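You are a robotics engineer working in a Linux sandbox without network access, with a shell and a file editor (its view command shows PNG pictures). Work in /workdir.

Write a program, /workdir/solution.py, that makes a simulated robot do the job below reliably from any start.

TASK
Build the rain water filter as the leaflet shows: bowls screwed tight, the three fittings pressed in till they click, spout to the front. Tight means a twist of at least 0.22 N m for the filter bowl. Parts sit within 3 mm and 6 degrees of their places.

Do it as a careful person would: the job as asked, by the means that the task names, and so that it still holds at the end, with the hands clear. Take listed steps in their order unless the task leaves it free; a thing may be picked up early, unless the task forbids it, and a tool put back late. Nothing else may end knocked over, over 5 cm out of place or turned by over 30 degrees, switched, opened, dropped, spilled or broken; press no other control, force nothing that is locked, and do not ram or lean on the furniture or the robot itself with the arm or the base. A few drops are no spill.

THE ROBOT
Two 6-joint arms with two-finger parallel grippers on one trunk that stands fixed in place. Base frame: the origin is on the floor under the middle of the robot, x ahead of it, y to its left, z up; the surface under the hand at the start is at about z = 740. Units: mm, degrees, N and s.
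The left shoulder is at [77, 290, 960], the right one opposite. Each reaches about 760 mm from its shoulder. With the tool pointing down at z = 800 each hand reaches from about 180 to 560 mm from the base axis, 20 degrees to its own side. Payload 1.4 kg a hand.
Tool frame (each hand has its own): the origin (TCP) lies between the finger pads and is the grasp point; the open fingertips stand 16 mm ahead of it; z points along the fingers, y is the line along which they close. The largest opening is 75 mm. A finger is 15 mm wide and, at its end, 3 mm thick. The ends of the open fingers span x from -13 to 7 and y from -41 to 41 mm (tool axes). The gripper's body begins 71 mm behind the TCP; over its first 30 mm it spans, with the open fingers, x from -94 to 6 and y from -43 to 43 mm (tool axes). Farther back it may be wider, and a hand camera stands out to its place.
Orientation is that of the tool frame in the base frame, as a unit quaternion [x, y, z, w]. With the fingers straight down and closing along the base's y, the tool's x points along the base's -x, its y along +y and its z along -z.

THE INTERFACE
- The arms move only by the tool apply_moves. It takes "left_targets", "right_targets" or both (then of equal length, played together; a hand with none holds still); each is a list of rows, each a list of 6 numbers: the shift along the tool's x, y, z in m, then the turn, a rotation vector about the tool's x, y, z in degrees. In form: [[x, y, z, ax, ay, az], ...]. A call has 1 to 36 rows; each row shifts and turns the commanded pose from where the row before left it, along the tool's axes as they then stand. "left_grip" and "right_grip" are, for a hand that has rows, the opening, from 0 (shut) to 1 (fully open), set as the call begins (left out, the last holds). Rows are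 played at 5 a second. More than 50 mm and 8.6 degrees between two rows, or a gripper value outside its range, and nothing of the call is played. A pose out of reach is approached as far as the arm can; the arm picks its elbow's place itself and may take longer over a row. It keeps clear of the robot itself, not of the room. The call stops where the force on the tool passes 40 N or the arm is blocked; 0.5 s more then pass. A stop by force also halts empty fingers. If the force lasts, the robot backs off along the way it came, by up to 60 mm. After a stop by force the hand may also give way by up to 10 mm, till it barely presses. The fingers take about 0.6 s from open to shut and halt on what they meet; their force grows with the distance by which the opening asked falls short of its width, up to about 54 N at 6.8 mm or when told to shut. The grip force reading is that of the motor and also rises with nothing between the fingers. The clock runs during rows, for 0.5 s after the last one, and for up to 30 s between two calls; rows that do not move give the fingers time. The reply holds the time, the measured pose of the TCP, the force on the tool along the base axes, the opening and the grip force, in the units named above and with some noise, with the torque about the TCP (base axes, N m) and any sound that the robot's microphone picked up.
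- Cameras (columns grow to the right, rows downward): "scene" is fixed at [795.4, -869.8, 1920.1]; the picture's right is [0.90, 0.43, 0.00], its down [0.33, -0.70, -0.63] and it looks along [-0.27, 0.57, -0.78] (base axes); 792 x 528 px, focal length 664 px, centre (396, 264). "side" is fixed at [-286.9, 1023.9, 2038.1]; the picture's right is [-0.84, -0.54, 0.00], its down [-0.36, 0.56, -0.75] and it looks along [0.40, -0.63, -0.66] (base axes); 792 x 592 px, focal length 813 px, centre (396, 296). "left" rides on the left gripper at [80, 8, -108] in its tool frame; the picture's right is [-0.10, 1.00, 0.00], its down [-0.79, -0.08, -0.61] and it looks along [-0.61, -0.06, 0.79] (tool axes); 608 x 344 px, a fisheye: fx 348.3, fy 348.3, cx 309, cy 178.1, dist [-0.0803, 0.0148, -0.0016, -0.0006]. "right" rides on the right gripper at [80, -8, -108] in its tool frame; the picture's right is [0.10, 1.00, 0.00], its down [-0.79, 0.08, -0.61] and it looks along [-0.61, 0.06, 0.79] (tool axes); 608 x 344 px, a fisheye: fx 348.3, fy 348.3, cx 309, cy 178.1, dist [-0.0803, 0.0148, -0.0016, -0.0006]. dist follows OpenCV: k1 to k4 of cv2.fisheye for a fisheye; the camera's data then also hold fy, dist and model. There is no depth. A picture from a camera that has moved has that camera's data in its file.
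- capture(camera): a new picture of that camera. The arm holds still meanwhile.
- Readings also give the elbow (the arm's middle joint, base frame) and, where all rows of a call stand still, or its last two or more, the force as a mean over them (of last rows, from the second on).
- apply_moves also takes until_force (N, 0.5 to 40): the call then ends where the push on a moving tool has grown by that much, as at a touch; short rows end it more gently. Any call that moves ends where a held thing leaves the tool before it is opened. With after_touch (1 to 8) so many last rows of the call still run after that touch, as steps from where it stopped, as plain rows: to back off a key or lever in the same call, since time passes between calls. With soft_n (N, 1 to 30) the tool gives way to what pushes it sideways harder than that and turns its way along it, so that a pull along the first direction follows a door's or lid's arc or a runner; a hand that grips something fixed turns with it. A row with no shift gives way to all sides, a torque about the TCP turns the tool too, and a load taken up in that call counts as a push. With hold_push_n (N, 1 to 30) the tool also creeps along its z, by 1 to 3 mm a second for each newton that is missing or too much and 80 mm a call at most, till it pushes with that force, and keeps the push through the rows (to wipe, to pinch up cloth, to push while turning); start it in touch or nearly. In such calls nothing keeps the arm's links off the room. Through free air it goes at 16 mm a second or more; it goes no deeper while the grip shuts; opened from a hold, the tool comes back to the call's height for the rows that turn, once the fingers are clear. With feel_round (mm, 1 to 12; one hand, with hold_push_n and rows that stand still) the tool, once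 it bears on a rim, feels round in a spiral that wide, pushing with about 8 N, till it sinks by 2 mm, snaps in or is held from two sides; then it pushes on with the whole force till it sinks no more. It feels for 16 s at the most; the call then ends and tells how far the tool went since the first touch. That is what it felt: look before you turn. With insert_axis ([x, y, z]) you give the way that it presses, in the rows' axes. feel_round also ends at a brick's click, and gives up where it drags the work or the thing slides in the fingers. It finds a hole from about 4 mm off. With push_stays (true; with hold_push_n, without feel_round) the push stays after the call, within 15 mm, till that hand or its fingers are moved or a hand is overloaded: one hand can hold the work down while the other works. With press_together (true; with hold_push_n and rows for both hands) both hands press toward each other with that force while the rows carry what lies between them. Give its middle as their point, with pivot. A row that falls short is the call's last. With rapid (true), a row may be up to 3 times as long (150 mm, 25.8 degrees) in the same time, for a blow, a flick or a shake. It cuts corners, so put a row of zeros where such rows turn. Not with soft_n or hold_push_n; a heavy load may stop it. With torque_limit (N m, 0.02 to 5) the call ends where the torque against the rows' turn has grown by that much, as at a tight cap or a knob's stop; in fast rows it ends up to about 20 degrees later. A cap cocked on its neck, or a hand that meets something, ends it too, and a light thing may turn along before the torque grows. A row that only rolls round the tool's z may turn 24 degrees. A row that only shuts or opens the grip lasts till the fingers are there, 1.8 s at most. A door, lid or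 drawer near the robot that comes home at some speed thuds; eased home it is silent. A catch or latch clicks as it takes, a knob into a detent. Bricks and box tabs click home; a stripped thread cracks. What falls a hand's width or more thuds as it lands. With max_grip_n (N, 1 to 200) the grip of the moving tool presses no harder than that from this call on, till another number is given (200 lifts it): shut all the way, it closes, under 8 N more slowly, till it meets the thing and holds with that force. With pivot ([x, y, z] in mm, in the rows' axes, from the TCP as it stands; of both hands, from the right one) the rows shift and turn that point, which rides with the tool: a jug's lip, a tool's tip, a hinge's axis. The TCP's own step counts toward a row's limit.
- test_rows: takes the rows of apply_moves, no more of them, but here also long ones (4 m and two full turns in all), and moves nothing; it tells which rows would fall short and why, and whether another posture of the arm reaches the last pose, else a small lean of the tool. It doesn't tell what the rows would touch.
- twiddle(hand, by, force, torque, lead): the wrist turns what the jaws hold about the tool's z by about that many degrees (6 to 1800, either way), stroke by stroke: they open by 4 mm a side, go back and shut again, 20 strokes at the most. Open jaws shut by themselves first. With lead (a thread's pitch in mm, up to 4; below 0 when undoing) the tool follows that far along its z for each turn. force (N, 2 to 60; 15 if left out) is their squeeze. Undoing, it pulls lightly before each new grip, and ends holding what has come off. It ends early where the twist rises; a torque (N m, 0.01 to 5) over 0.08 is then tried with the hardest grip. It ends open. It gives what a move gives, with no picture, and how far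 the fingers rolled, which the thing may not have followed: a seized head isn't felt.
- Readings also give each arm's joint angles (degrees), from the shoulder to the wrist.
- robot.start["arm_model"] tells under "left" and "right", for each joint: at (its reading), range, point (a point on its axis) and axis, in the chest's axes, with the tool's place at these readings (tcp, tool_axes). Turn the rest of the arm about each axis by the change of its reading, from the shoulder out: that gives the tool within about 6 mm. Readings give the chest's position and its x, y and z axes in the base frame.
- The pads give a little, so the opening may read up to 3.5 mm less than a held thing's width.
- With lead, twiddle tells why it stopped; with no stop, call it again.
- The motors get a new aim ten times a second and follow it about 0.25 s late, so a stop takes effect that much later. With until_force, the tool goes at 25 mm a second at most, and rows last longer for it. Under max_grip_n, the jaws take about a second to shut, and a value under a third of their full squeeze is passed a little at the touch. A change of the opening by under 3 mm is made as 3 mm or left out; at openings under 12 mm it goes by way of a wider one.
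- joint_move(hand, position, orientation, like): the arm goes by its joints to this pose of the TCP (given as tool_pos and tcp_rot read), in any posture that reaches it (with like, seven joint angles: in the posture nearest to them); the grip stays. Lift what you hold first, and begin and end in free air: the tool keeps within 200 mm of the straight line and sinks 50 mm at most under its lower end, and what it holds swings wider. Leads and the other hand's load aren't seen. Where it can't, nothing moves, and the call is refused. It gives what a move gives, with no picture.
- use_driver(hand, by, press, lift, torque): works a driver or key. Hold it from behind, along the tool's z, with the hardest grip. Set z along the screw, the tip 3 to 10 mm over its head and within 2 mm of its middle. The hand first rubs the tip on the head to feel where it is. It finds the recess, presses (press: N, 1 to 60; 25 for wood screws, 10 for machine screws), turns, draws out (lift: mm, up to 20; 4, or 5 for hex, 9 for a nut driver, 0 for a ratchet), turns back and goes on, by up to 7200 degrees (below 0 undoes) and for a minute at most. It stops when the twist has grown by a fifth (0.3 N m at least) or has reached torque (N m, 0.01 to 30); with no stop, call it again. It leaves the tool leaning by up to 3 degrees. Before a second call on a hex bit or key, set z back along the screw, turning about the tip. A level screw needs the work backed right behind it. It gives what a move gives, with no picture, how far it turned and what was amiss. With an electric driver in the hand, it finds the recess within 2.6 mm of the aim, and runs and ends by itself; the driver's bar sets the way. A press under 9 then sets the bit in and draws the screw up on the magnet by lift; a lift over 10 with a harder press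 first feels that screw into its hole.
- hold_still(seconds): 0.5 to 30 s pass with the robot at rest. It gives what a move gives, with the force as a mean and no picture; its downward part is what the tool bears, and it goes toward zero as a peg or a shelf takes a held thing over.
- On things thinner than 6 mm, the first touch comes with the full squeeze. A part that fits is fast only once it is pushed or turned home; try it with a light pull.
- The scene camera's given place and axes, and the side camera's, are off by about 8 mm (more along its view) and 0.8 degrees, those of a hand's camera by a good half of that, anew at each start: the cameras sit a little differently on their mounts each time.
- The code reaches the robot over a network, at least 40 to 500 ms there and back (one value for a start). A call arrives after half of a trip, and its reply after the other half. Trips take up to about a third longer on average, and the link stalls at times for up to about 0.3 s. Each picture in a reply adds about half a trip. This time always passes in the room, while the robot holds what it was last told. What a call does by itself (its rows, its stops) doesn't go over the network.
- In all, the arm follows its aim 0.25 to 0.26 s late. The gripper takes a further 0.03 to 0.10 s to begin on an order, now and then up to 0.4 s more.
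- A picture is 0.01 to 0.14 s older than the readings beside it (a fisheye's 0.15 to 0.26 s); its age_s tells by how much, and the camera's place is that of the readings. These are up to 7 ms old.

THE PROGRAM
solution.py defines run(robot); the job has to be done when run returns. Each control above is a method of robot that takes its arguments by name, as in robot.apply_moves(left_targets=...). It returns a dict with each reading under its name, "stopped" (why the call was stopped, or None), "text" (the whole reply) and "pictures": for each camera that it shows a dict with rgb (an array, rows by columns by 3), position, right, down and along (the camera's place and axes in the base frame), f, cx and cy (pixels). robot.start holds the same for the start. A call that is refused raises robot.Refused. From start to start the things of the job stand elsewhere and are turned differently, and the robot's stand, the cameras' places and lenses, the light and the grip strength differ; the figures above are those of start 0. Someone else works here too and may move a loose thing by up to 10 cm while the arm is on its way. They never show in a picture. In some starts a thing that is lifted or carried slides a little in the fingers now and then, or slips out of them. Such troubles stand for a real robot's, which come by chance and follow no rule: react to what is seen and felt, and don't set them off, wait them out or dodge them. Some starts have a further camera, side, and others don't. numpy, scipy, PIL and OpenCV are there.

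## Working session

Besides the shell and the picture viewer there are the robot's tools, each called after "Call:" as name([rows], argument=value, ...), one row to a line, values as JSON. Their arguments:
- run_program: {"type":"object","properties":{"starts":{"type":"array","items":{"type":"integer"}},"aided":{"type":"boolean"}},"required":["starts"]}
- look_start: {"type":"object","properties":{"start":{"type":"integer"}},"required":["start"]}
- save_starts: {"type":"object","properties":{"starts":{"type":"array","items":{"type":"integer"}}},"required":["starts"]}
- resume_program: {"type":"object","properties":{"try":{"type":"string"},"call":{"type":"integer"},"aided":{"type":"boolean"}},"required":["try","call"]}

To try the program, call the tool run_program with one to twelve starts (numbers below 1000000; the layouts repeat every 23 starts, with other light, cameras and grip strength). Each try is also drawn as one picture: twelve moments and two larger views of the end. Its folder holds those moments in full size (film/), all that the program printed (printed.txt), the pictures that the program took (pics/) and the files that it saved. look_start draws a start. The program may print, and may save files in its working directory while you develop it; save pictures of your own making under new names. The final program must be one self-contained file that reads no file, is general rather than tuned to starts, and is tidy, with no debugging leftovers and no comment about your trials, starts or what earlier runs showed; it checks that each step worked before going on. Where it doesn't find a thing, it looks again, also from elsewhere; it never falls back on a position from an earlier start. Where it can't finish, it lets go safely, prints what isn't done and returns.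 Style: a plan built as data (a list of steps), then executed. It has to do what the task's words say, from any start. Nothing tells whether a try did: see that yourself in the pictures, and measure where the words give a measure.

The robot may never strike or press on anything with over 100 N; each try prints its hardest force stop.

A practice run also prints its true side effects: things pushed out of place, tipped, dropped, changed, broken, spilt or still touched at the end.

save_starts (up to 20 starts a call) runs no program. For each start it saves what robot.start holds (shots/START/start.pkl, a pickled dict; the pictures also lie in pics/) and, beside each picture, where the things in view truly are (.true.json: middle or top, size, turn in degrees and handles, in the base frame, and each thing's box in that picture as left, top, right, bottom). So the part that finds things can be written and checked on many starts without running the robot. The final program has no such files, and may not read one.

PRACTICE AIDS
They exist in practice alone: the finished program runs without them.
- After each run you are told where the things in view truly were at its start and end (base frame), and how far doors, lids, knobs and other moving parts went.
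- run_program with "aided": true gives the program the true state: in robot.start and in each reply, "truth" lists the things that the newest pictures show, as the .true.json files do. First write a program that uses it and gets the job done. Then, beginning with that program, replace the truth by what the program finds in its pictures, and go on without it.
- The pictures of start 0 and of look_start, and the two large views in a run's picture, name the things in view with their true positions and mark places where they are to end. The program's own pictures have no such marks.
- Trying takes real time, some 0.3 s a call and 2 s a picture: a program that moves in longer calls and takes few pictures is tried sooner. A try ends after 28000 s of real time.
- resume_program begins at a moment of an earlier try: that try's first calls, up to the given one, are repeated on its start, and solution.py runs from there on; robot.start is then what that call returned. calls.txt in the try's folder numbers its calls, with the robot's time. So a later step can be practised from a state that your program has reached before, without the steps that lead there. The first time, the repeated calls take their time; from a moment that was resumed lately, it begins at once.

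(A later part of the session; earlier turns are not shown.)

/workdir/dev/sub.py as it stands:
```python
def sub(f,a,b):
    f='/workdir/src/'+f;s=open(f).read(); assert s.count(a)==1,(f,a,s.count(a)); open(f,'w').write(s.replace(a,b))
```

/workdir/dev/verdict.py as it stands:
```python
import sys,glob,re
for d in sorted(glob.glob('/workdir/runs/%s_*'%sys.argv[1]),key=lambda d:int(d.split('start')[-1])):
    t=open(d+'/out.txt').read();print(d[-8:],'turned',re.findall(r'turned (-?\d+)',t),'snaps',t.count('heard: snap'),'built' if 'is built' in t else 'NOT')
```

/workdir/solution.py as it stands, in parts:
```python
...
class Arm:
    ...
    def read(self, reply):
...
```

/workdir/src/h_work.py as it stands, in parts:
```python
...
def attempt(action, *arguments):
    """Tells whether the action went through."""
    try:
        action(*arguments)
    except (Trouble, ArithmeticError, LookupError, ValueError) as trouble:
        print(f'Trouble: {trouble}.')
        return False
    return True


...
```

Call:
run_program(starts=[81,82,83,84,85,90,91,94], aided=true)

```text
start 81: the program ran to its end; ended at 2339 s after 940 calls; force stops 0; side effects: none; picture: runs/046_start81/film.png
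truly, at the start (base frame, mm): rubber seal middle [377.0, 103.0, 759.0], turned -98.0 degrees; pleated cartridge middle [399.0, 339.0, 781.0], turned 105.0 degrees; rubber seal middle [365.0, 14.0, 759.0], turned -98.0 degrees; carbon cartridge middle [446.0, 267.0, 781.0], turned 148.0 degrees; rubber seal middle [353.0, -75.0, 759.0], turned -98.0 degrees; resin cartridge middle [553.0, 176.0, 781.0], turned 9.0 degrees; filter bowl middle [635.0, -375.0, 768.0], turned 178.0 degrees; filter bowl middle [548.0, -497.0, 768.0], turned 1.0 degrees; filter bowl middle [423.0, -426.0, 789.0], turned -81.0 degrees; hose tail middle [565.0, -135.0, 750.0], turned -8.0 degrees; pressure gauge middle [251.0, -270.0, 760.0], turned 121.0 degrees; outlet spout middle [397.0, -310.0, 748.0], turned 97.0 degrees; seal rest middle [365.0, 14.0, 748.0], turned -98.0 degrees; fittings holder middle [320.0, -260.0, 751.0], turned -90.0 degrees
truly, at the end (base frame, mm): rubber seal middle [490.0, -100.0, 775.0], turned -117.0 degrees; pleated cartridge middle [490.0, -5.0, 813.0], turned -78.0 degrees; rubber seal middle [490.0, -5.0, 775.0], turned -21.0 degrees; carbon cartridge middle [490.0, -100.0, 813.0], turned 83.0 degrees; rubber seal middle [490.0, -195.0, 775.0], turned 22.0 degrees; resin cartridge middle [489.0, -195.0, 813.0], turned 126.0 degrees; filter bowl middle [490.0, -100.0, 827.0], turned -177.0 degrees; filter bowl middle [490.0, -195.0, 827.0], turned 138.0 degrees; filter bowl middle [490.0, -5.0, 827.0], turned -90.0 degrees; hose tail middle [490.0, 107.0, 798.0], turned -152.0 degrees; pressure gauge middle [490.0, 60.0, 794.0], turned 132.0 degrees; outlet spout middle [469.0, -268.0, 800.0], turned -89.0 degrees; fittings holder middle [320.0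, -260.0, 751.0], turned -90.0 degrees

start 82: the program ran to its end; ended at 1831 s after 734 calls; force stops 0; side effects: none; picture: runs/046_start82/film.png
truly, at the start (base frame, mm): rubber seal middle [292.0, 122.0, 759.0], turned -87.0 degrees; pleated cartridge middle [538.0, 212.0, 781.0], turned 41.0 degrees; rubber seal middle [297.0, 32.0, 759.0], turned -87.0 degrees; carbon cartridge middle [630.0, 287.0, 781.0], turned 23.0 degrees; rubber seal middle [302.0, -58.0, 759.0], turned -87.0 degrees; resin cartridge middle [435.0, 291.0, 781.0], turned 178.0 degrees; filter bowl middle [544.0, -361.0, 789.0], turned -78.0 degrees; filter bowl middle [518.0, -472.0, 789.0], turned -86.0 degrees; filter bowl middle [439.0, -372.0, 789.0], turned -80.0 degrees; hose tail middle [371.0, -49.0, 750.0], turned 73.0 degrees; pressure gauge middle [561.0, -573.0, 760.0], turned -165.0 degrees; outlet spout middle [310.0, -301.0, 775.0], turned -28.0 degrees; seal rest middle [297.0, 32.0, 748.0], turned -87.0 degrees; fittings holder middle [317.0, -217.0, 751.0], turned -88.0 degrees; leaflet middle [712.0, -153.0, 873.0], turned -92.0 degrees
truly, at the end (base frame, mm): rubber seal middle [489.0, -5.0, 775.0], turned -12.0 degrees; pleated cartridge middle [491.0, -5.0, 813.0], turned 164.0 degrees; rubber seal middle [490.0, -100.0, 775.0], turned 32.0 degrees; carbon cartridge middle [491.0, -100.0, 813.0], turned -22.0 degrees; rubber seal middle [491.0, -195.0, 775.0], turned 18.0 degrees; resin cartridge middle [490.0, -196.0, 813.0], turned 70.0 degrees; filter bowl middle [490.0, -100.0, 827.0], turned -92.0 degrees; filter bowl middle [490.0, -195.0, 827.0], turned -94.0 degrees; filter bowl middle [490.0, -5.0, 827.0],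 turned -89.0 degrees; hose tail middle [490.0, 107.0, 798.0], turned 82.0 degrees; pressure gauge middle [490.0, 60.0, 794.0], turned -157.0 degrees; outlet spout middle [469.0, -267.0, 800.0], turned -92.0 degrees; fittings holder middle [318.0, -217.0, 751.0], turned -87.0 degrees

start 83: the program ran to its end; ended at 1864 s after 776 calls; force stops 0; side effects: none; picture: runs/046_start83/film.png
truly, at the start (base frame, mm): rubber seal middle [427.0, 297.0, 759.0], turned -90.0 degrees; pleated cartridge middle [706.0, 181.0, 781.0], turned 39.0 degrees; rubber seal middle [427.0, 207.0, 759.0], turned -90.0 degrees; carbon cartridge middle [541.0, 280.0, 781.0], turned -132.0 degrees; rubber seal middle [426.0, 117.0, 759.0], turned -90.0 degrees; resin cartridge middle [301.0, 233.0, 781.0], turned -104.0 degrees; filter bowl middle [614.0, -342.0, 789.0], turned -87.0 degrees; filter bowl middle [496.0, -453.0, 789.0], turned -125.0 degrees; filter bowl middle [488.0, -346.0, 789.0], turned -63.0 degrees; hose tail middle [295.0, -286.0, 750.0], turned -49.0 degrees; pressure gauge middle [466.0, -18.0, 760.0], turned -30.0 degrees; outlet spout middle [387.0, -347.0, 775.0], turned -26.0 degrees; fittings holder middle [392.0, -262.0, 751.0], turned -86.0 degrees; seal rest middle [427.0, 207.0, 748.0], turned -90.0 degrees
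truly, at the end (base frame, mm): rubber seal middle [540.0, 46.0, 775.0], turned 125.0 degrees; pleated cartridge middle [540.0, 44.0, 813.0], turned 31.0 degrees; rubber seal middle [540.0, -49.0, 775.0], turned -154.0 degrees; carbon cartridge middle [540.0, -50.0, 813.0], turned -169.0 degrees; rubber seal middle [540.0, -145.0, 775.0], turned -116.0 degrees; resin cartridge middle [540.0, -145.0, 813.0], turned -144.0 degrees; filter bowl middle [540.0, -145.0, 827.0], turned -92.0 degrees; filter bowl middle [540.0, 45.0, 827.0], turned -141.0 degrees; filter bowl middle [540.0, -50.0, 827.0], turned -74.0 degrees; hose tail middle [540.0, 157.0, 798.0], turned 36.0 degrees; pressure gauge middle [540.0, 110.0, 794.0], turned -112.0 degrees; outlet spout middle [519.0, -218.0, 800.0], turned -90.0 degrees; fittings holder middle [392.0, -262.0, 751.0], turned -86.0 degrees; seal rest middle [427.0, 207.0, 748.0], turned -90.0 degrees

start 84: the program ran to its end; ended at 1709 s after 784 calls; force stops 0; side effects: none; picture: runs/046_start84/film.png
truly, at the start (base frame, mm): rubber seal middle [347.0, 179.0, 759.0], turned -93.0 degrees; pleated cartridge middle [557.0, 286.0, 781.0], turned -129.0 degrees; rubber seal middle [342.0, 89.0, 759.0], turned -93.0 degrees; carbon cartridge middle [643.0, 39.0, 781.0], turned 12.0 degrees; rubber seal middle [337.0, -1.0, 759.0], turned -93.0 degrees; resin cartridge middle [511.0, 202.0, 781.0], turned -12.0 degrees; filter bowl middle [609.0, -352.0, 789.0], turned -54.0 degrees; filter bowl middle [492.0, -526.0, 789.0], turned -60.0 degrees; filter bowl middle [469.0, -406.0, 789.0], turned -90.0 degrees; hose tail middle [434.0, 126.0, 750.0], turned 136.0 degrees; pressure gauge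 middle [295.0, -410.0, 760.0], turned 17.0 degrees; outlet spout middle [447.0, -297.0, 748.0], turned 33.0 degrees; seal rest middle [342.0, 89.0, 748.0], turned -93.0 degrees; fittings holder middle [370.0, -260.0, 751.0], turned -90.0 degrees
truly, at the end (base frame, mm): rubber seal middle [540.0, -4.0, 775.0], turned -154.0 degrees; pleated cartridge middle [540.0, -5.0, 813.0], turned -170.0 degrees; rubber seal middle [540.0, -100.0, 775.0], turned 174.0 degrees; carbon cartridge middle [539.0, -100.0, 813.0], turned 0.0 degrees; rubber seal middle [540.0, -195.0, 775.0], turned 166.0 degrees; resin cartridge middle [539.0, -195.0, 813.0], turned -51.0 degrees; filter bowl middle [540.0, -195.0, 827.0], turned -68.0 degrees; filter bowl middle [540.0, -100.0, 827.0], turned -67.0 degrees; filter bowl middle [540.0, -5.0, 827.0], turned -106.0 degrees; hose tail middle [540.0, 107.0, 798.0], turned -176.0 degrees; pressure gauge middle [540.0, 60.0, 794.0], turned 88.0 degrees; outlet spout middle [519.0, -268.0, 800.0], turned -90.0 degrees; fittings holder middle [370.0, -260.0, 751.0], turned -90.0 degrees

start 85: the program ran to its end; ended at 1761 s after 788 calls; force stops 0; side effects: none; picture: runs/046_start85/film.png
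truly, at the start (base frame, mm): rubber seal middle [375.0, 349.0, 759.0], turned -94.0 degrees; pleated cartridge middle [613.0, 250.0, 781.0], turned 0.0 degrees; rubber seal middle [369.0, 259.0, 759.0], turned -94.0 degrees; carbon cartridge middle [565.0, 307.0, 781.0], turned -161.0 degrees; rubber seal middle [363.0, 169.0, 759.0], turned -94.0 degrees; resin cartridge middle [544.0, 397.0, 781.0], turned -172.0 degrees; filter bowl middle [523.0, -262.0, 789.0], turned -90.0 degrees; filter bowl middle [473.0, -419.0, 789.0], turned -112.0 degrees; filter bowl middle [386.0, -326.0, 789.0], turned -70.0 degrees; hose tail middle [417.0, -177.0, 750.0], turned -115.0 degrees; pressure gauge middle [598.0, -110.0, 760.0], turned 22.0 degrees; outlet spout middle [294.0, -229.0, 748.0], turned -105.0 degrees; seal rest middle [369.0, 259.0, 748.0], turned -94.0 degrees; fittings holder middle [337.0, -137.0, 751.0], turned -79.0 degrees
truly, at the end (base frame, mm): rubber seal middle [490.0, 95.0, 775.0], turned 138.0 degrees; pleated cartridge middle [489.0, 95.0, 813.0], turned -22.0 degrees; rubber seal middle [491.0, 0.0, 775.0], turned -10.0 degrees; carbon cartridge middle [490.0, -1.0, 813.0], turned 167.0 degrees; rubber seal middle [490.0, -95.0, 775.0], turned -134.0 degrees; resin cartridge middle [490.0, -96.0, 813.0], turned 148.0 degrees; filter bowl middle [490.0, 0.0, 827.0], turned -100.0 degrees; filter bowl middle [490.0, 95.0, 827.0], turned -126.0 degrees; filter bowl middle [490.0, -95.0, 827.0], turned -83.0 degrees; hose tail middle [490.0, 207.0, 798.0], turned 85.0 degrees; pressure gauge middle [490.0, 160.0, 794.0], turned -127.0 degrees; outlet spout middle [469.0, -168.0, 800.0], turned -89.0 degrees; seal rest middle [368.0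, 259.0, 748.0], turned -93.0 degrees; fittings holder middle [339.0, -137.0, 751.0], turned -77.0 degrees

start 90: the program ran to its end; ended at 1906 s after 836 calls; force stops 0; side effects: none; picture: runs/046_start90/film.png
truly, at the start (base frame, mm): rubber seal middle [365.0, 104.0, 759.0], turned -79.0 degrees; pleated cartridge middle [516.0, 104.0, 781.0], turned -49.0 degrees; rubber seal middle [382.0, 16.0, 759.0], turned -79.0 degrees; carbon cartridge middle [457.0, 337.0, 781.0], turned -32.0 degrees; rubber seal middle [399.0, -73.0, 759.0], turned -79.0 degrees; resin cartridge middle [486.0, -19.0, 781.0], turned 48.0 degrees; filter bowl middle [660.0, -358.0, 768.0], turned 100.0 degrees; filter bowl middle [613.0, -523.0, 789.0], turned -105.0 degrees; filter bowl middle [515.0, -413.0, 789.0], turned -112.0 degrees; hose tail middle [472.0, -228.0, 750.0], turned -77.0 degrees; pressure gauge middle [447.0, -498.0, 760.0], turned -66.0 degrees; outlet spout middle [382.0, -333.0, 776.0], turned 136.0 degrees; fittings holder middle [404.0, -281.0, 751.0], turned -95.0 degrees; seal rest middle [382.0, 16.0, 748.0], turned -79.0 degrees
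truly, at the end (base frame, mm): rubber seal middle [589.0, -4.0, 775.0], turned -135.0 degrees; pleated cartridge middle [590.0, -6.0, 813.0], turned -49.0 degrees; rubber seal middle [590.0, -99.0, 775.0], turned -98.0 degrees; carbon cartridge middle [590.0, -101.0, 813.0], turned -26.0 degrees; rubber seal middle [590.0, -195.0, 775.0], turned 99.0 degrees; resin cartridge middle [590.0, -195.0, 813.0], turned 26.0 degrees; filter bowl middle [590.0, -195.0, 827.0], turned -123.0 degrees; filter bowl middle [590.0, -100.0, 827.0], turned -119.0 degrees; filter bowl middle [590.0, -5.0, 827.0], turned -124.0 degrees; hose tail middle [590.0, 107.0, 798.0], turned -160.0 degrees; pressure gauge middle [590.0, 60.0, 794.0], turned -82.0 degrees; outlet spout middle [569.0, -268.0, 800.0], turned -89.0 degrees; fittings holder middle [406.0, -282.0, 751.0], turned -94.0 degrees

start 91: the program ran to its end; ended at 2113 s after 944 calls; force stops 0; side effects: none; picture: runs/046_start91/film.png
truly, at the start (base frame, mm): rubber seal middle [368.0, 245.0, 759.0], turned -79.0 degrees; pleated cartridge middle [492.0, 21.0, 781.0], turned -26.0 degrees; rubber seal middle [385.0, 157.0, 759.0], turned -79.0 degrees; carbon cartridge middle [494.0, 261.0, 781.0], turned 33.0 degrees; rubber seal middle [401.0, 68.0, 759.0], turned -79.0 degrees; resin cartridge middle [618.0, 313.0, 781.0], turned 173.0 degrees; filter bowl middle [636.0, -270.0, 789.0], turned -97.0 degrees; filter bowl middle [544.0, -421.0, 789.0], turned -72.0 degrees; filter bowl middle [502.0, -298.0, 768.0], turned -174.0 degrees; hose tail middle [473.0, -55.0, 750.0], turned -111.0 degrees; pressure gauge middle [481.0, 102.0, 760.0], turned 124.0 degrees; outlet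 spout middle [354.0, -236.0, 775.0], turned -33.0 degrees; fittings holder middle [369.0, -153.0, 751.0], turned -93.0 degrees; seal rest middle [385.0, 157.0, 748.0], turned -79.0 degrees
truly, at the end (base frame, mm): rubber seal middle [590.0, -1.0, 775.0], turned -127.0 degrees; pleated cartridge middle [590.0, 94.0, 813.0], turned -18.0 degrees; rubber seal middle [590.0, -95.0, 775.0], turned -88.0 degrees; carbon cartridge middle [589.0, 0.0, 813.0], turned 13.0 degrees; rubber seal middle [590.0, 94.0, 775.0], turned -138.0 degrees; resin cartridge middle [590.0, -96.0, 813.0], turned 165.0 degrees; filter bowl middle [590.0, 0.0, 827.0], turned -97.0 degrees; filter bowl middle [590.0, 95.0, 827.0], turned -79.0 degrees; filter bowl middle [590.0, -95.0, 827.0], turned 78.0 degrees; hose tail middle [590.0, 207.0, 798.0], turned 126.0 degrees; pressure gauge middle [590.0, 160.0, 794.0], turned 73.0 degrees; outlet spout middle [569.0, -168.0, 800.0], turned -91.0 degrees; fittings holder middle [369.0, -153.0, 751.0], turned -93.0 degrees; seal rest middle [384.0, 156.0, 748.0], turned -79.0 degrees

start 94: the program ran to its end; ended at 1763 s after 765 calls; force stops 0; side effects: none; picture: runs/046_start94/film.png
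truly, at the start (base frame, mm): rubber seal middle [288.0, 83.0, 759.0], turned -69.0 degrees; pleated cartridge middle [257.0, 271.0, 781.0], turned -137.0 degrees; rubber seal middle [320.0, -1.0, 759.0], turned -69.0 degrees; carbon cartridge middle [362.0, 410.0, 781.0], turned 48.0 degrees; rubber seal middle [353.0, -85.0, 759.0], turned -69.0 degrees; resin cartridge middle [554.0, 236.0, 781.0], turned 150.0 degrees; filter bowl middle [527.0, -386.0, 789.0], turned -117.0 degrees; filter bowl middle [481.0, -516.0, 789.0], turned -51.0 degrees; filter bowl middle [365.0, -418.0, 789.0], turned -78.0 degrees; hose tail middle [567.0, -117.0, 750.0], turned -56.0 degrees; pressure gauge middle [605.0, -211.0, 760.0], turned 176.0 degrees; outlet spout middle [262.0, -349.0, 748.0], turned 57.0 degrees; fittings holder middle [320.0, -260.0, 751.0], turned -90.0 degrees; seal rest middle [320.0, -1.0, 748.0], turned -69.0 degrees
truly, at the end (base frame, mm): rubber seal middle [490.0, -5.0, 775.0], turned -2.0 degrees; pleated cartridge middle [490.0, -5.0, 813.0], turned -84.0 degrees; rubber seal middle [490.0, -99.0, 775.0], turned -77.0 degrees; carbon cartridge middle [490.0, -100.0, 813.0], turned -72.0 degrees; rubber seal middle [490.0, -195.0, 775.0], turned 9.0 degrees; resin cartridge middle [491.0, -195.0, 813.0], turned 96.0 degrees; filter bowl middle [490.0, -195.0, 827.0], turned -129.0 degrees; filter bowl middle [490.0, -100.0, 827.0], turned -55.0 degrees; filter bowl middle [490.0, -5.0, 827.0], turned 3.0 degrees; hose tail middle [490.0, 107.0, 798.0], turned -180.0 degrees; pressure gauge middle [490.0, 60.0, 794.0], turned 95.0 degrees; outlet spout middle [469.0, -268.0, 800.0], turned -89.0 degrees; fittings holder middle [320.0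, -260.0, 751.0], turned -90.0 degrees
```

```bash
cd /workdir; python3 dev/verdict.py 046; cat dev/brief.sh; dev/brief.sh 046 14
```

```text
_start81 turned ['-1144', '-1087', '-1087'] snaps 3 built
_start82 turned ['-1144', '-1114', '-1116'] snaps 3 built
_start83 turned ['-1114', '-1111', '-1143'] snaps 3 built
_start84 turned ['-1113', '-1111', '-1113'] snaps 3 built
_start85 turned ['-1116', '-1113', '-1114'] snaps 3 built
_start90 turned ['-1103', '-1372', '-1114'] snaps 3 built
_start91 turned ['-1104', '-1114', '-1394'] snaps 3 built
_start94 turned ['-1113', '-1114', '-1116'] snaps 3 built
#!/bin/bash
# brief.sh RUNPREFIX
for d in $(ls -d /workdir/runs/$1_* | sort -t t -k3 -n); do echo "--- $(basename $d)"; grep -E "Trouble|TEXT|OFF|SEEK|STOP|found|END|Not done|MAKESHIFT|Error|Abort|settle|heard: [^s]" $d/out.txt | grep -v "^Trouble: the .* arm was stopped" | sed 's/; the commanded pose is now the measured one//' | cut -c1-170 | head -${2:-24}; done
--- 046_start81
 151  388 STOP stopped in row 8 (left hand): the held thing left the tool
 154  392  SEEK resin cartridge at[570,83,781] tilt0 | true-est[-16.9,93.0,-0.0] tilt0 181/193
 164  420   found at[610,178,760] tilt90 | true-est[-2.2,-1.0,-2.3] tilt90 220/224
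 185  473  SEEK resin cartridge at[325,250,758] tilt90 | true-est[-13.0,0.0,-0.7] tilt90 2/73
 191  491   found at[311,252,757] tilt90 | true-est[0.8,-1.6,0.3] tilt90 259/278
 205  529    settle [[6.6,3.0,6.6],[4.0,0.7,1.7],[1.3,-1.7,0.4],[1.3,1.9,2.4]] F [1.2,-0.1,3.6]
Trouble: the bowl is not where it was.
 429 1096  SEEK bowl at[637,-376,771] tilt91 | true-est[64.1,-10.0,-1.6] tilt91 20/322
 439 1124   found at[706,-388,772] tilt91 | true-est[-5.5,1.9,-2.8] tilt91 151/345
 513 1295    settle [[5.9,2.6,5.7],[1.1,0.1,0.5],[3.2,0.6,2.2],[1.3,0.5,0.1],[2.4,0.9,2.4],[2.3,1.0,1.8]] F [0.8,-0.2,2.8]
 615 1547    OFF r aim [26.4,49.1,64.2,58.3,83.4,-54.6] d [-0.5,-2.1,1.5,-2.4,1.1,5.3] F [3.0,2.2,-0.2] 3
 696 1739    settle [[7.4,2.6,4.8],[4.0,1.2,5.1],[2.3,0.0,2.1],[2.7,1.1,1.5],[1.7,0.9,1.8]] F [1.0,-0.7,2.7]
 774 1940    OFF r aim [15.3,40.7,79.1,53.2,83.1,-65.7] d [-0.6,-2.1,1.4,-2.3,1.3,5.2] F [1.0,1.6,-0.1] 3
 898 2240    settle [[4.4,-3.6,1.6],[3.1,0.9,2.0],[2.0,-0.3,1.7]] F [-0.6,1.4,4.6]
--- 046_start82
 148  387    OFF l aim [50.4,60.8,64.4,6.9,85.8,0.4] d [0.3,3.1,0.4,5.2,-0.6,0.6] F [4.0,-4.6,6.5] 3
 464 1173    settle [[-0.2,0.5,-2.6]] F [0.5,-1.0,2.2]
 734 1831 END pics 78 cpu104
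--- 046_start83
 604 1463  SEEK hose tail at[345,-20,750] tilt90 | true-est[-8.0,-4.0,0.2] tilt90 1/69
 611 1486   found at[337,-24,749] tilt90 | true-est[0.1,0.1,0.9] tilt90 116/149
 776 1864 END pics 83 cpu104
--- 046_start84
 213  470    settle [[-2.4,-0.8,2.1],[0.2,-0.5,2.6]] F [7.5,4.2,2.4]
 223  487    settle [[-1.7,-0.5,-1.5],[-1.5,-1.0,-1.2],[-0.7,-0.1,-2.7]] F [-0.2,-1.2,1.9]
Trouble: the hose tail is not where it was.
 581 1287  SEEK hose tail at[434,127,748] tilt90 | true-est[-4.7,73.8,1.6] tilt90 0/120
 591 1317   found at[430,201,749] tilt90 | true-est[-0.5,-0.4,1.3] tilt90 97/136
 666 1465    settle [[-2.5,-0.5,1.0],[0.9,2.1,4.8],[0.1,0.9,3.2],[-1.6,-1.7,-1.1],[1.3,1.0,4.1],[2.0,2.4,6.0]] F [2.2,1.0,1.0]
 759 1657  SEEK spout at[520,-270,803] tilt2 yaw-91 | true-est[-1.0,1.3,0.3] tilt4 yaw-90 108/137
 765 1673   found at[518,-267,802] tilt2 yaw-91 | true-est[0.6,0.4,-1.0] tilt3 yaw-91 104/139
Trouble: the spout has not clicked home.
 784 1709 END pics 89 cpu100
--- 046_start85
 325  718    OFF l aim [23.8,49.8,66.7,52.0,86.3,-7.0] d [-0.4,-0.8,0.9,0.1,-1.8,-6.1] F [5.9,-5.9,0.2] 8
 788 1761 END pics 86 cpu120
--- 046_start90
 134  335    settle [[-2.8,-0.6,-0.5],[0.2,-0.7,-2.6]] F [1.3,-0.7,2.5]
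 546 1239  SEEK bowl at[590,-195,836] tilt0 | true-est[0.0,0.0,-9.1] tilt0 15/124
 553 1258   found at[589,-195,828] tilt0 | true-est[0.5,0.2,-0.6] tilt0 287/426
 589 1335    settle [[0.5,0.2,-1.4],[1.5,-0.2,3.4],[2.0,0.5,1.7]] F [0.6,-1.2,2.8]
 703 1602    settle [[-1.9,-1.2,-2.6],[0.7,0.9,2.3],[1.4,-0.3,2.7],[-1.5,-0.5,-1.2],[0.3,0.6,2.7]] F [1.4,0.7,3.1]
 831 1895    OFF r aim [3.2,46.0,92.7,14.2,89.2,-0.4] d [-0.2,3.3,1.5,5.3,-0.4,-0.4] F [-0.1,1.8,8.1] 6
 836 1906 END pics 86 cpu100
--- 046_start91
 161  391    settle [[0.4,-0.4,2.0],[0.1,-1.9,-0.8],[-1.1,1.3,1.9]] F [0.9,-0.1,4.4]
 250  572    settle [[-2.0,1.0,-4.0],[1.6,-0.7,2.6],[-0.6,1.4,-2.0],[0.8,0.1,3.7]] F [0.1,0.6,2.7]
 432  982    settle [[-2.0,-0.5,0.2],[-1.8,-1.7,-5.3],[-0.9,-0.7,-4.7]] F [11.7,6.6,1.0]
 846 1909  SEEK gauge at[435,470,758] tilt90 | true-est[5.0,-6.0,-0.1] tilt90 0/0
 852 1926   found at[438,463,759] tilt90 | true-est[2.2,1.2,-1.2] tilt90 52/116
 944 2113 END pics 119 cpu116
--- 046_start94
 141  331  MAKESHIFT
 765 1763 END pics 86 cpu109
```

```bash
cd /workdir; grep -n "bowl\|swing\|turned\|push\|down" runs/046_start90/out.txt | awk -F: '$1>62' | cut -d: -f2- | cut -c1-170 | head -56; echo; grep -B14 "turned -1394" runs/046_start91/out.txt | cut -c1-170; echo; tail -32 runs/046_start84/out.txt | cut -c1-170
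```

```text
 225  529    down [-0.5,0.8,0.7] F [3.2,2.2,5.4]
 230  536 == screw bowl 85.0 cpu58
 342  785    swing -50 torque 1.09 [-0.7,-0.6,-1.7]
 347  794    swing -2 torque 0.65 [-0.5,0.4,0.2]
 348  795    swing -3 torque 0.96 [-0.3,0.3,0.2]
 352  802   turned -1103.0 free torque [12.0,13.5,17.0]
 352  802 == place bowl -10.0 cpu61
 352  802  take bowl r q[-25,62,58,26,75,-22] tilt37 roll0 o75
 380  870    down [1.5,0.1,1.1] F [0.1,-0.6,3.5]
 385  877 == screw bowl -10.0 cpu65
 495 1134    swing -105 torque 0.60 [-1.6,0.7,0.8]
 500 1145    swing -2 torque 0.35 [-1.8,-1.1,3.3]
 501 1147    swing -3 torque 0.33 [-1.6,-1.0,3.4]
 502 1148    swing -4 torque 0.79 [-1.7,-0.9,3.3]
 503 1149    swing -6 torque 0.42 [-1.5,-0.8,3.3]
 504 1150    swing -8 torque 1.09 [-1.4,-0.8,3.2]
 508 1158   turned -1372.5 free torque [10.1,13.0,17.0]
 508 1158 == place bowl -105.0 cpu69
 508 1158  take bowl r q[0,59,73,17,94,-99] tilt31 roll-29 o75 back
 541 1231    down [3.9,-0.3,4.1] F [-6.2,-0.2,5.5]
 546 1239  SEEK bowl at[590,-195,836] tilt0 | true-est[0.0,0.0,-9.1] tilt0 15/124
 553 1258  take bowl r q[12,48,73,30,96,10] tilt30 roll0 o75
 574 1305    down [-0.6,-0.0,-1.3] F [1.8,-0.9,4.3]
 579 1313 == screw bowl -105.0 cpu79
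 663 1520    swing -30 torque 0.68 [2.9,2.9,-0.1]
 668 1529    swing -2 torque 0.53 [-1.2,-0.5,2.4]
 669 1531    swing -3 torque 0.59 [-1.4,0.1,1.9]
 670 1532    swing -4 torque 0.96 [-1.0,0.4,2.3]
 674 1540   turned -1114.5 free torque [11.0,14.0,16.0]
 705 1607    push 3 [0.3,198.9,36.2] F [0.4,-0.2,5.2]
 705 1607    down [-0.0,0.9,-1.3] F [0.4,-0.2,5.2]
 718 1636    push 6 [-0.0,197.5,35.2] F [2.8,0.6,9.9]
 719 1638    push 12 [-0.1,197.7,35.0] F [-5.3,3.2,8.4]
 720 1640    push 17 [-0.2,197.4,35.3] F [0.9,1.2,7.5]
 721 1643    push 22 [-0.4,198.0,33.9] F [-1.5,0.9,9.4]
 743 1697    down [0.4,-0.6,1.1] F [-8.4,2.4,3.0]
 764 1741    push 3 [-0.9,150.7,35.7] F [-1.1,-2.6,4.4]
 764 1741    down [-0.6,-0.5,-2.0] F [-1.1,-2.6,4.4]
 778 1774    push 6 [-0.9,150.2,33.4] F [-0.4,1.8,9.3]
 779 1776    push 12 [-1.0,150.0,33.3] F [-4.5,2.3,9.8]
 780 1779    push 17 [-1.3,150.4,32.4] F [0.4,2.0,10.2]
 805 1842    push 3 [-0.3,-178.1,34.7] F [2.0,-0.0,6.0]
 805 1842    down [-0.3,-0.1,-2.2] F [2.0,-0.0,6.0]
 829 1890    push 6 [-1.7,-177.8,34.5] F [-1.6,0.7,9.0]
 830 1892    push 12 [-1.4,-178.1,34.4] F [0.5,0.5,9.6]
 831 1895    push 17 [-1.3,-178.4,33.5] F [-0.1,1.8,8.1]

 603 1369  take bowl r q[-18,27,123,-4,79,-16] tilt37 roll0 o75
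 607 1378   aim at[459,-407,788] tilt0 | true-est[-0.0,2.0,0.5] tilt0 192/354
 612 1387   gripped 55.0 miss [1.5,-0.1,0.3] 
 615 1396   inhand [-1.9] [0.3,0.1,-0.5] 9/181 9/177 o55.0 at[584,-92,921] tilt1 | true-est[0.8,-1.0,0.2] tilt1 bias None
 615 1396   lower r q[23,52,65,30,103,18] tilt37 roll0 o75 to [590.0,-95.0,786.8]
 621 1409    down [-0.5,-0.7,0.1] F [1.1,-0.5,4.5]
 626 1416   confirm at[590,-95,836] tilt0 | true-est[0.2,0.2,0.3] tilt0 72/167
 626 1416 == screw bowl -105.0 cpu94
 629 1427   aim at[590,-95,836] tilt0 | true-est[-0.0,0.0,0.3] tilt0 72/167
 635 1438   gripped 55.7 miss [-0.8,-0.4,-1.0] r q[6,74,40,48,16,-70] tilt75 roll0 o68
 735 1663    swing -105 torque 0.31 [-1.7,0.3,1.5]
 740 1675    swing -26 torque 0.74 [2.8,6.1,5.3]
 745 1683    swing -2 torque 0.39 [-1.3,0.2,8.3]
 746 1685    swing -3 torque 0.90 [-1.6,0.6,8.1]
 750 1692   turned -1394.25 free torque [12.2,15.0,17.0]

 736 1616 == press spout -178.0 cpu92
 736 1616   astray 34.2 at[523,-258,801] tilt3 yaw-124 | true-est[-0.5,1.8,-0.1] tilt3 yaw-124 99/194
 738 1623   aim at[523,-257,802] tilt0 yaw-124 | true-est[-1.3,0.6,-0.9] tilt3 yaw-124 99/194
 743 1631   gripped 20.6 miss [1.6,-0.6,-0.6] r q[-11,46,98,23,56,113] tilt37 roll0 o43 back
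 744 1633   astray 34.2 at[523,-258,801] tilt3 yaw-124 | true-est[-0.5,1.8,-0.1] tilt3 yaw-124 99/194
 745 1633   astray 14.9 at[521,-264,803] tilt3 yaw-104 | true-est[-0.0,-0.0,0.8] tilt3 yaw-105 79/115
 746 1635   astray 14.9 at[521,-264,803] tilt3 yaw-104 | true-est[-0.0,-0.0,0.8] tilt3 yaw-105 79/115
 747 1635   astray -2.9 at[519,-269,802] tilt1 yaw-87 | true-est[0.8,-0.7,1.2] tilt2 yaw-87 56/84
 748 1637   astray -2.9 at[519,-269,802] tilt1 yaw-87 | true-est[0.8,-0.7,1.2] tilt2 yaw-87 56/84
 749 1637   astray 1.1 at[520,-270,803] tilt2 yaw-91 | true-est[-1.0,1.3,0.3] tilt4 yaw-90 108/137
 750 1639    push 6 [-0.5,-180.6,37.9] F [-8.3,3.4,8.9]
 751 1641    push 12 [-0.8,-180.4,37.9] F [-2.4,1.5,9.9]
 752 1643    push 17 [-0.5,-180.6,37.8] F [-6.5,2.4,9.8]
 753 1645    push 22 [-0.8,-180.4,37.9] F [3.4,-1.1,9.9]
 754 1648    push 26 [-0.4,-180.7,37.8] F [-7.2,2.4,8.5]
 755 1650    push 30 [-0.5,-180.7,37.9] F [-4.8,2.6,10.6]
 759 1657  SEEK spout at[520,-270,803] tilt2 yaw-91 | true-est[-1.0,1.3,0.3] tilt4 yaw-90 108/137
 765 1673   found at[518,-267,802] tilt2 yaw-91 | true-est[0.6,0.4,-1.0] tilt3 yaw-91 104/139
Trouble: the spout has not clicked home.
 765 1673  recover
 767 1680 == place spout -178.0 cpu99
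 767 1680 == press spout -178.0 cpu99
 767 1680   astray 1.5 at[518,-267,802] tilt2 yaw-91 | true-est[0.6,0.4,-1.0] tilt3 yaw-91 104/139
 770 1684   aim at[520,-268,803] tilt0 yaw-91 | true-est[-1.3,0.9,-1.7] tilt3 yaw-91 104/139
 775 1692   gripped 19.5 miss [0.4,0.2,0.4] r q[4,54,63,52,87,-15] tilt15 roll0 o33
 776 1693   astray 1.5 at[518,-267,802] tilt2 yaw-91 | true-est[0.6,0.4,-1.0] tilt3 yaw-91 104/139
 777 1693   astray 1.4 at[519,-268,801] tilt1 yaw-91 | true-est[-0.5,-0.1,0.2] tilt2 yaw-90 65/117
 778 1695    push 6 [0.3,-177.7,37.6] F [-3.2,-1.6,10.4]
 779 1697 heard: snap
 779 1697    push 12 [0.4,-178.3,36.5] F [-3.5,-0.9,8.6]
The filter is built.
 784 1709 END pics 89 cpu100
```

```bash
cd /workdir; python3 - <<'E'
exec(open('/workdir/dev/sub.py').read())
sub('h_work.py',"except (Trouble, ArithmeticError, LookupError, ValueError) as trouble:","except (Trouble, ArithmeticError, LookupError, ValueError, cv2.error) as trouble:")
E
cat src/*.py > solution.py; python3 -m py_compile solution.py && rm -rf __pycache__; wc -l solution.py; grep -n -i "truth\|pickle\|open(\|trial\|start [0-9]" solution.py; tail -75 solution.py; cp solution.py dev/final_v1.py
```

```text
2328 solution.py
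            if arm.clicks > clicks:
                return True
        return early


# ---------------------------------------------------------------- the plan

@dataclass
class Step:
    """One part to mount at its place y along the manifold; the actions are methods of the builder."""
    stage: int
    words: str
    kind: Kind
    y: float
    actions: tuple
    needed: bool = True


def make_plan(cell, labels):
    """The steps in the order of the leaflet's stages; within a stage their order is free."""
    def necks(*kinds):
        side = np.mean([apply(inv(cell.manifold.pose), t.middle)[1] for t in cell.things if t.kind in kinds])
        return sorted(NECKS, key=lambda y: -abs(y - side))

    fittings = [(kind, PORTS[kind.name]) for kind in FITTINGS]
    return [
        *(Step(0, f'the {kind.name} laid within reach', kind, y, ('clear',), needed=False) for kind, y in fittings),
        *(Step(1, f'the seal on neck {NECKS.index(y) + 1}', SEAL, y, ('place',)) for y in necks(SEAL)),
        *(Step(2, f'the {labels[y].name} in its neck', labels[y], y, ('place',)) for y in necks(*labels.values())),
        *(Step(3, f'the bowl screwed on neck {NECKS.index(y) + 1}', BOWL, y, ('place', 'screw')) for y in necks(BOWL)),
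        *(Step(4, f'the {kind.name} pressed in', kind, y, ('place', 'press')) for kind, y in fittings),
    ]


def attempt(action, *arguments):
    """Tells whether the action went through."""
    try:
        action(*arguments)
    except (Trouble, ArithmeticError, LookupError, ValueError, cv2.error) as trouble:
        print(f'Trouble: {trouble}.')
        return False
    return True


def execute(builder, plan):
    """Does the plan stage by stage; a step that keeps failing is put off to its stage's end. Returns what is left."""
    left = list(plan)
    for _, steps in itertools.groupby(plan, key=lambda step: step.stage):
        stage = list(steps)
        for step in [step for _ in range(2) for step in stage for _ in range(3)]:
            if step not in left:
                continue
            if all(attempt(getattr(builder, action), step.kind, step.y) for action in step.actions):
                left.remove(step)
            elif not any(attempt(builder.recover) for _ in range(3)):
                return left
        if any(step.needed and step in left for step in stage):
            break
    return left


def build(builder):
    labels = builder.watcher.survey()
    left = [step.words for step in execute(builder, make_plan(builder.cell, labels)) if step.needed]
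    print(f"Not done: {'; '.join(left)}." if left else 'The filter is built.')


def run(robot):
    builder = Builder(robot)
    if not attempt(build, builder):
        print('Not done: the whole filter.')
    for arm in builder.cell.arms.values():
        if arm.held:
            attempt(builder.abandon, arm)
        attempt(builder.cell.park, arm)
```

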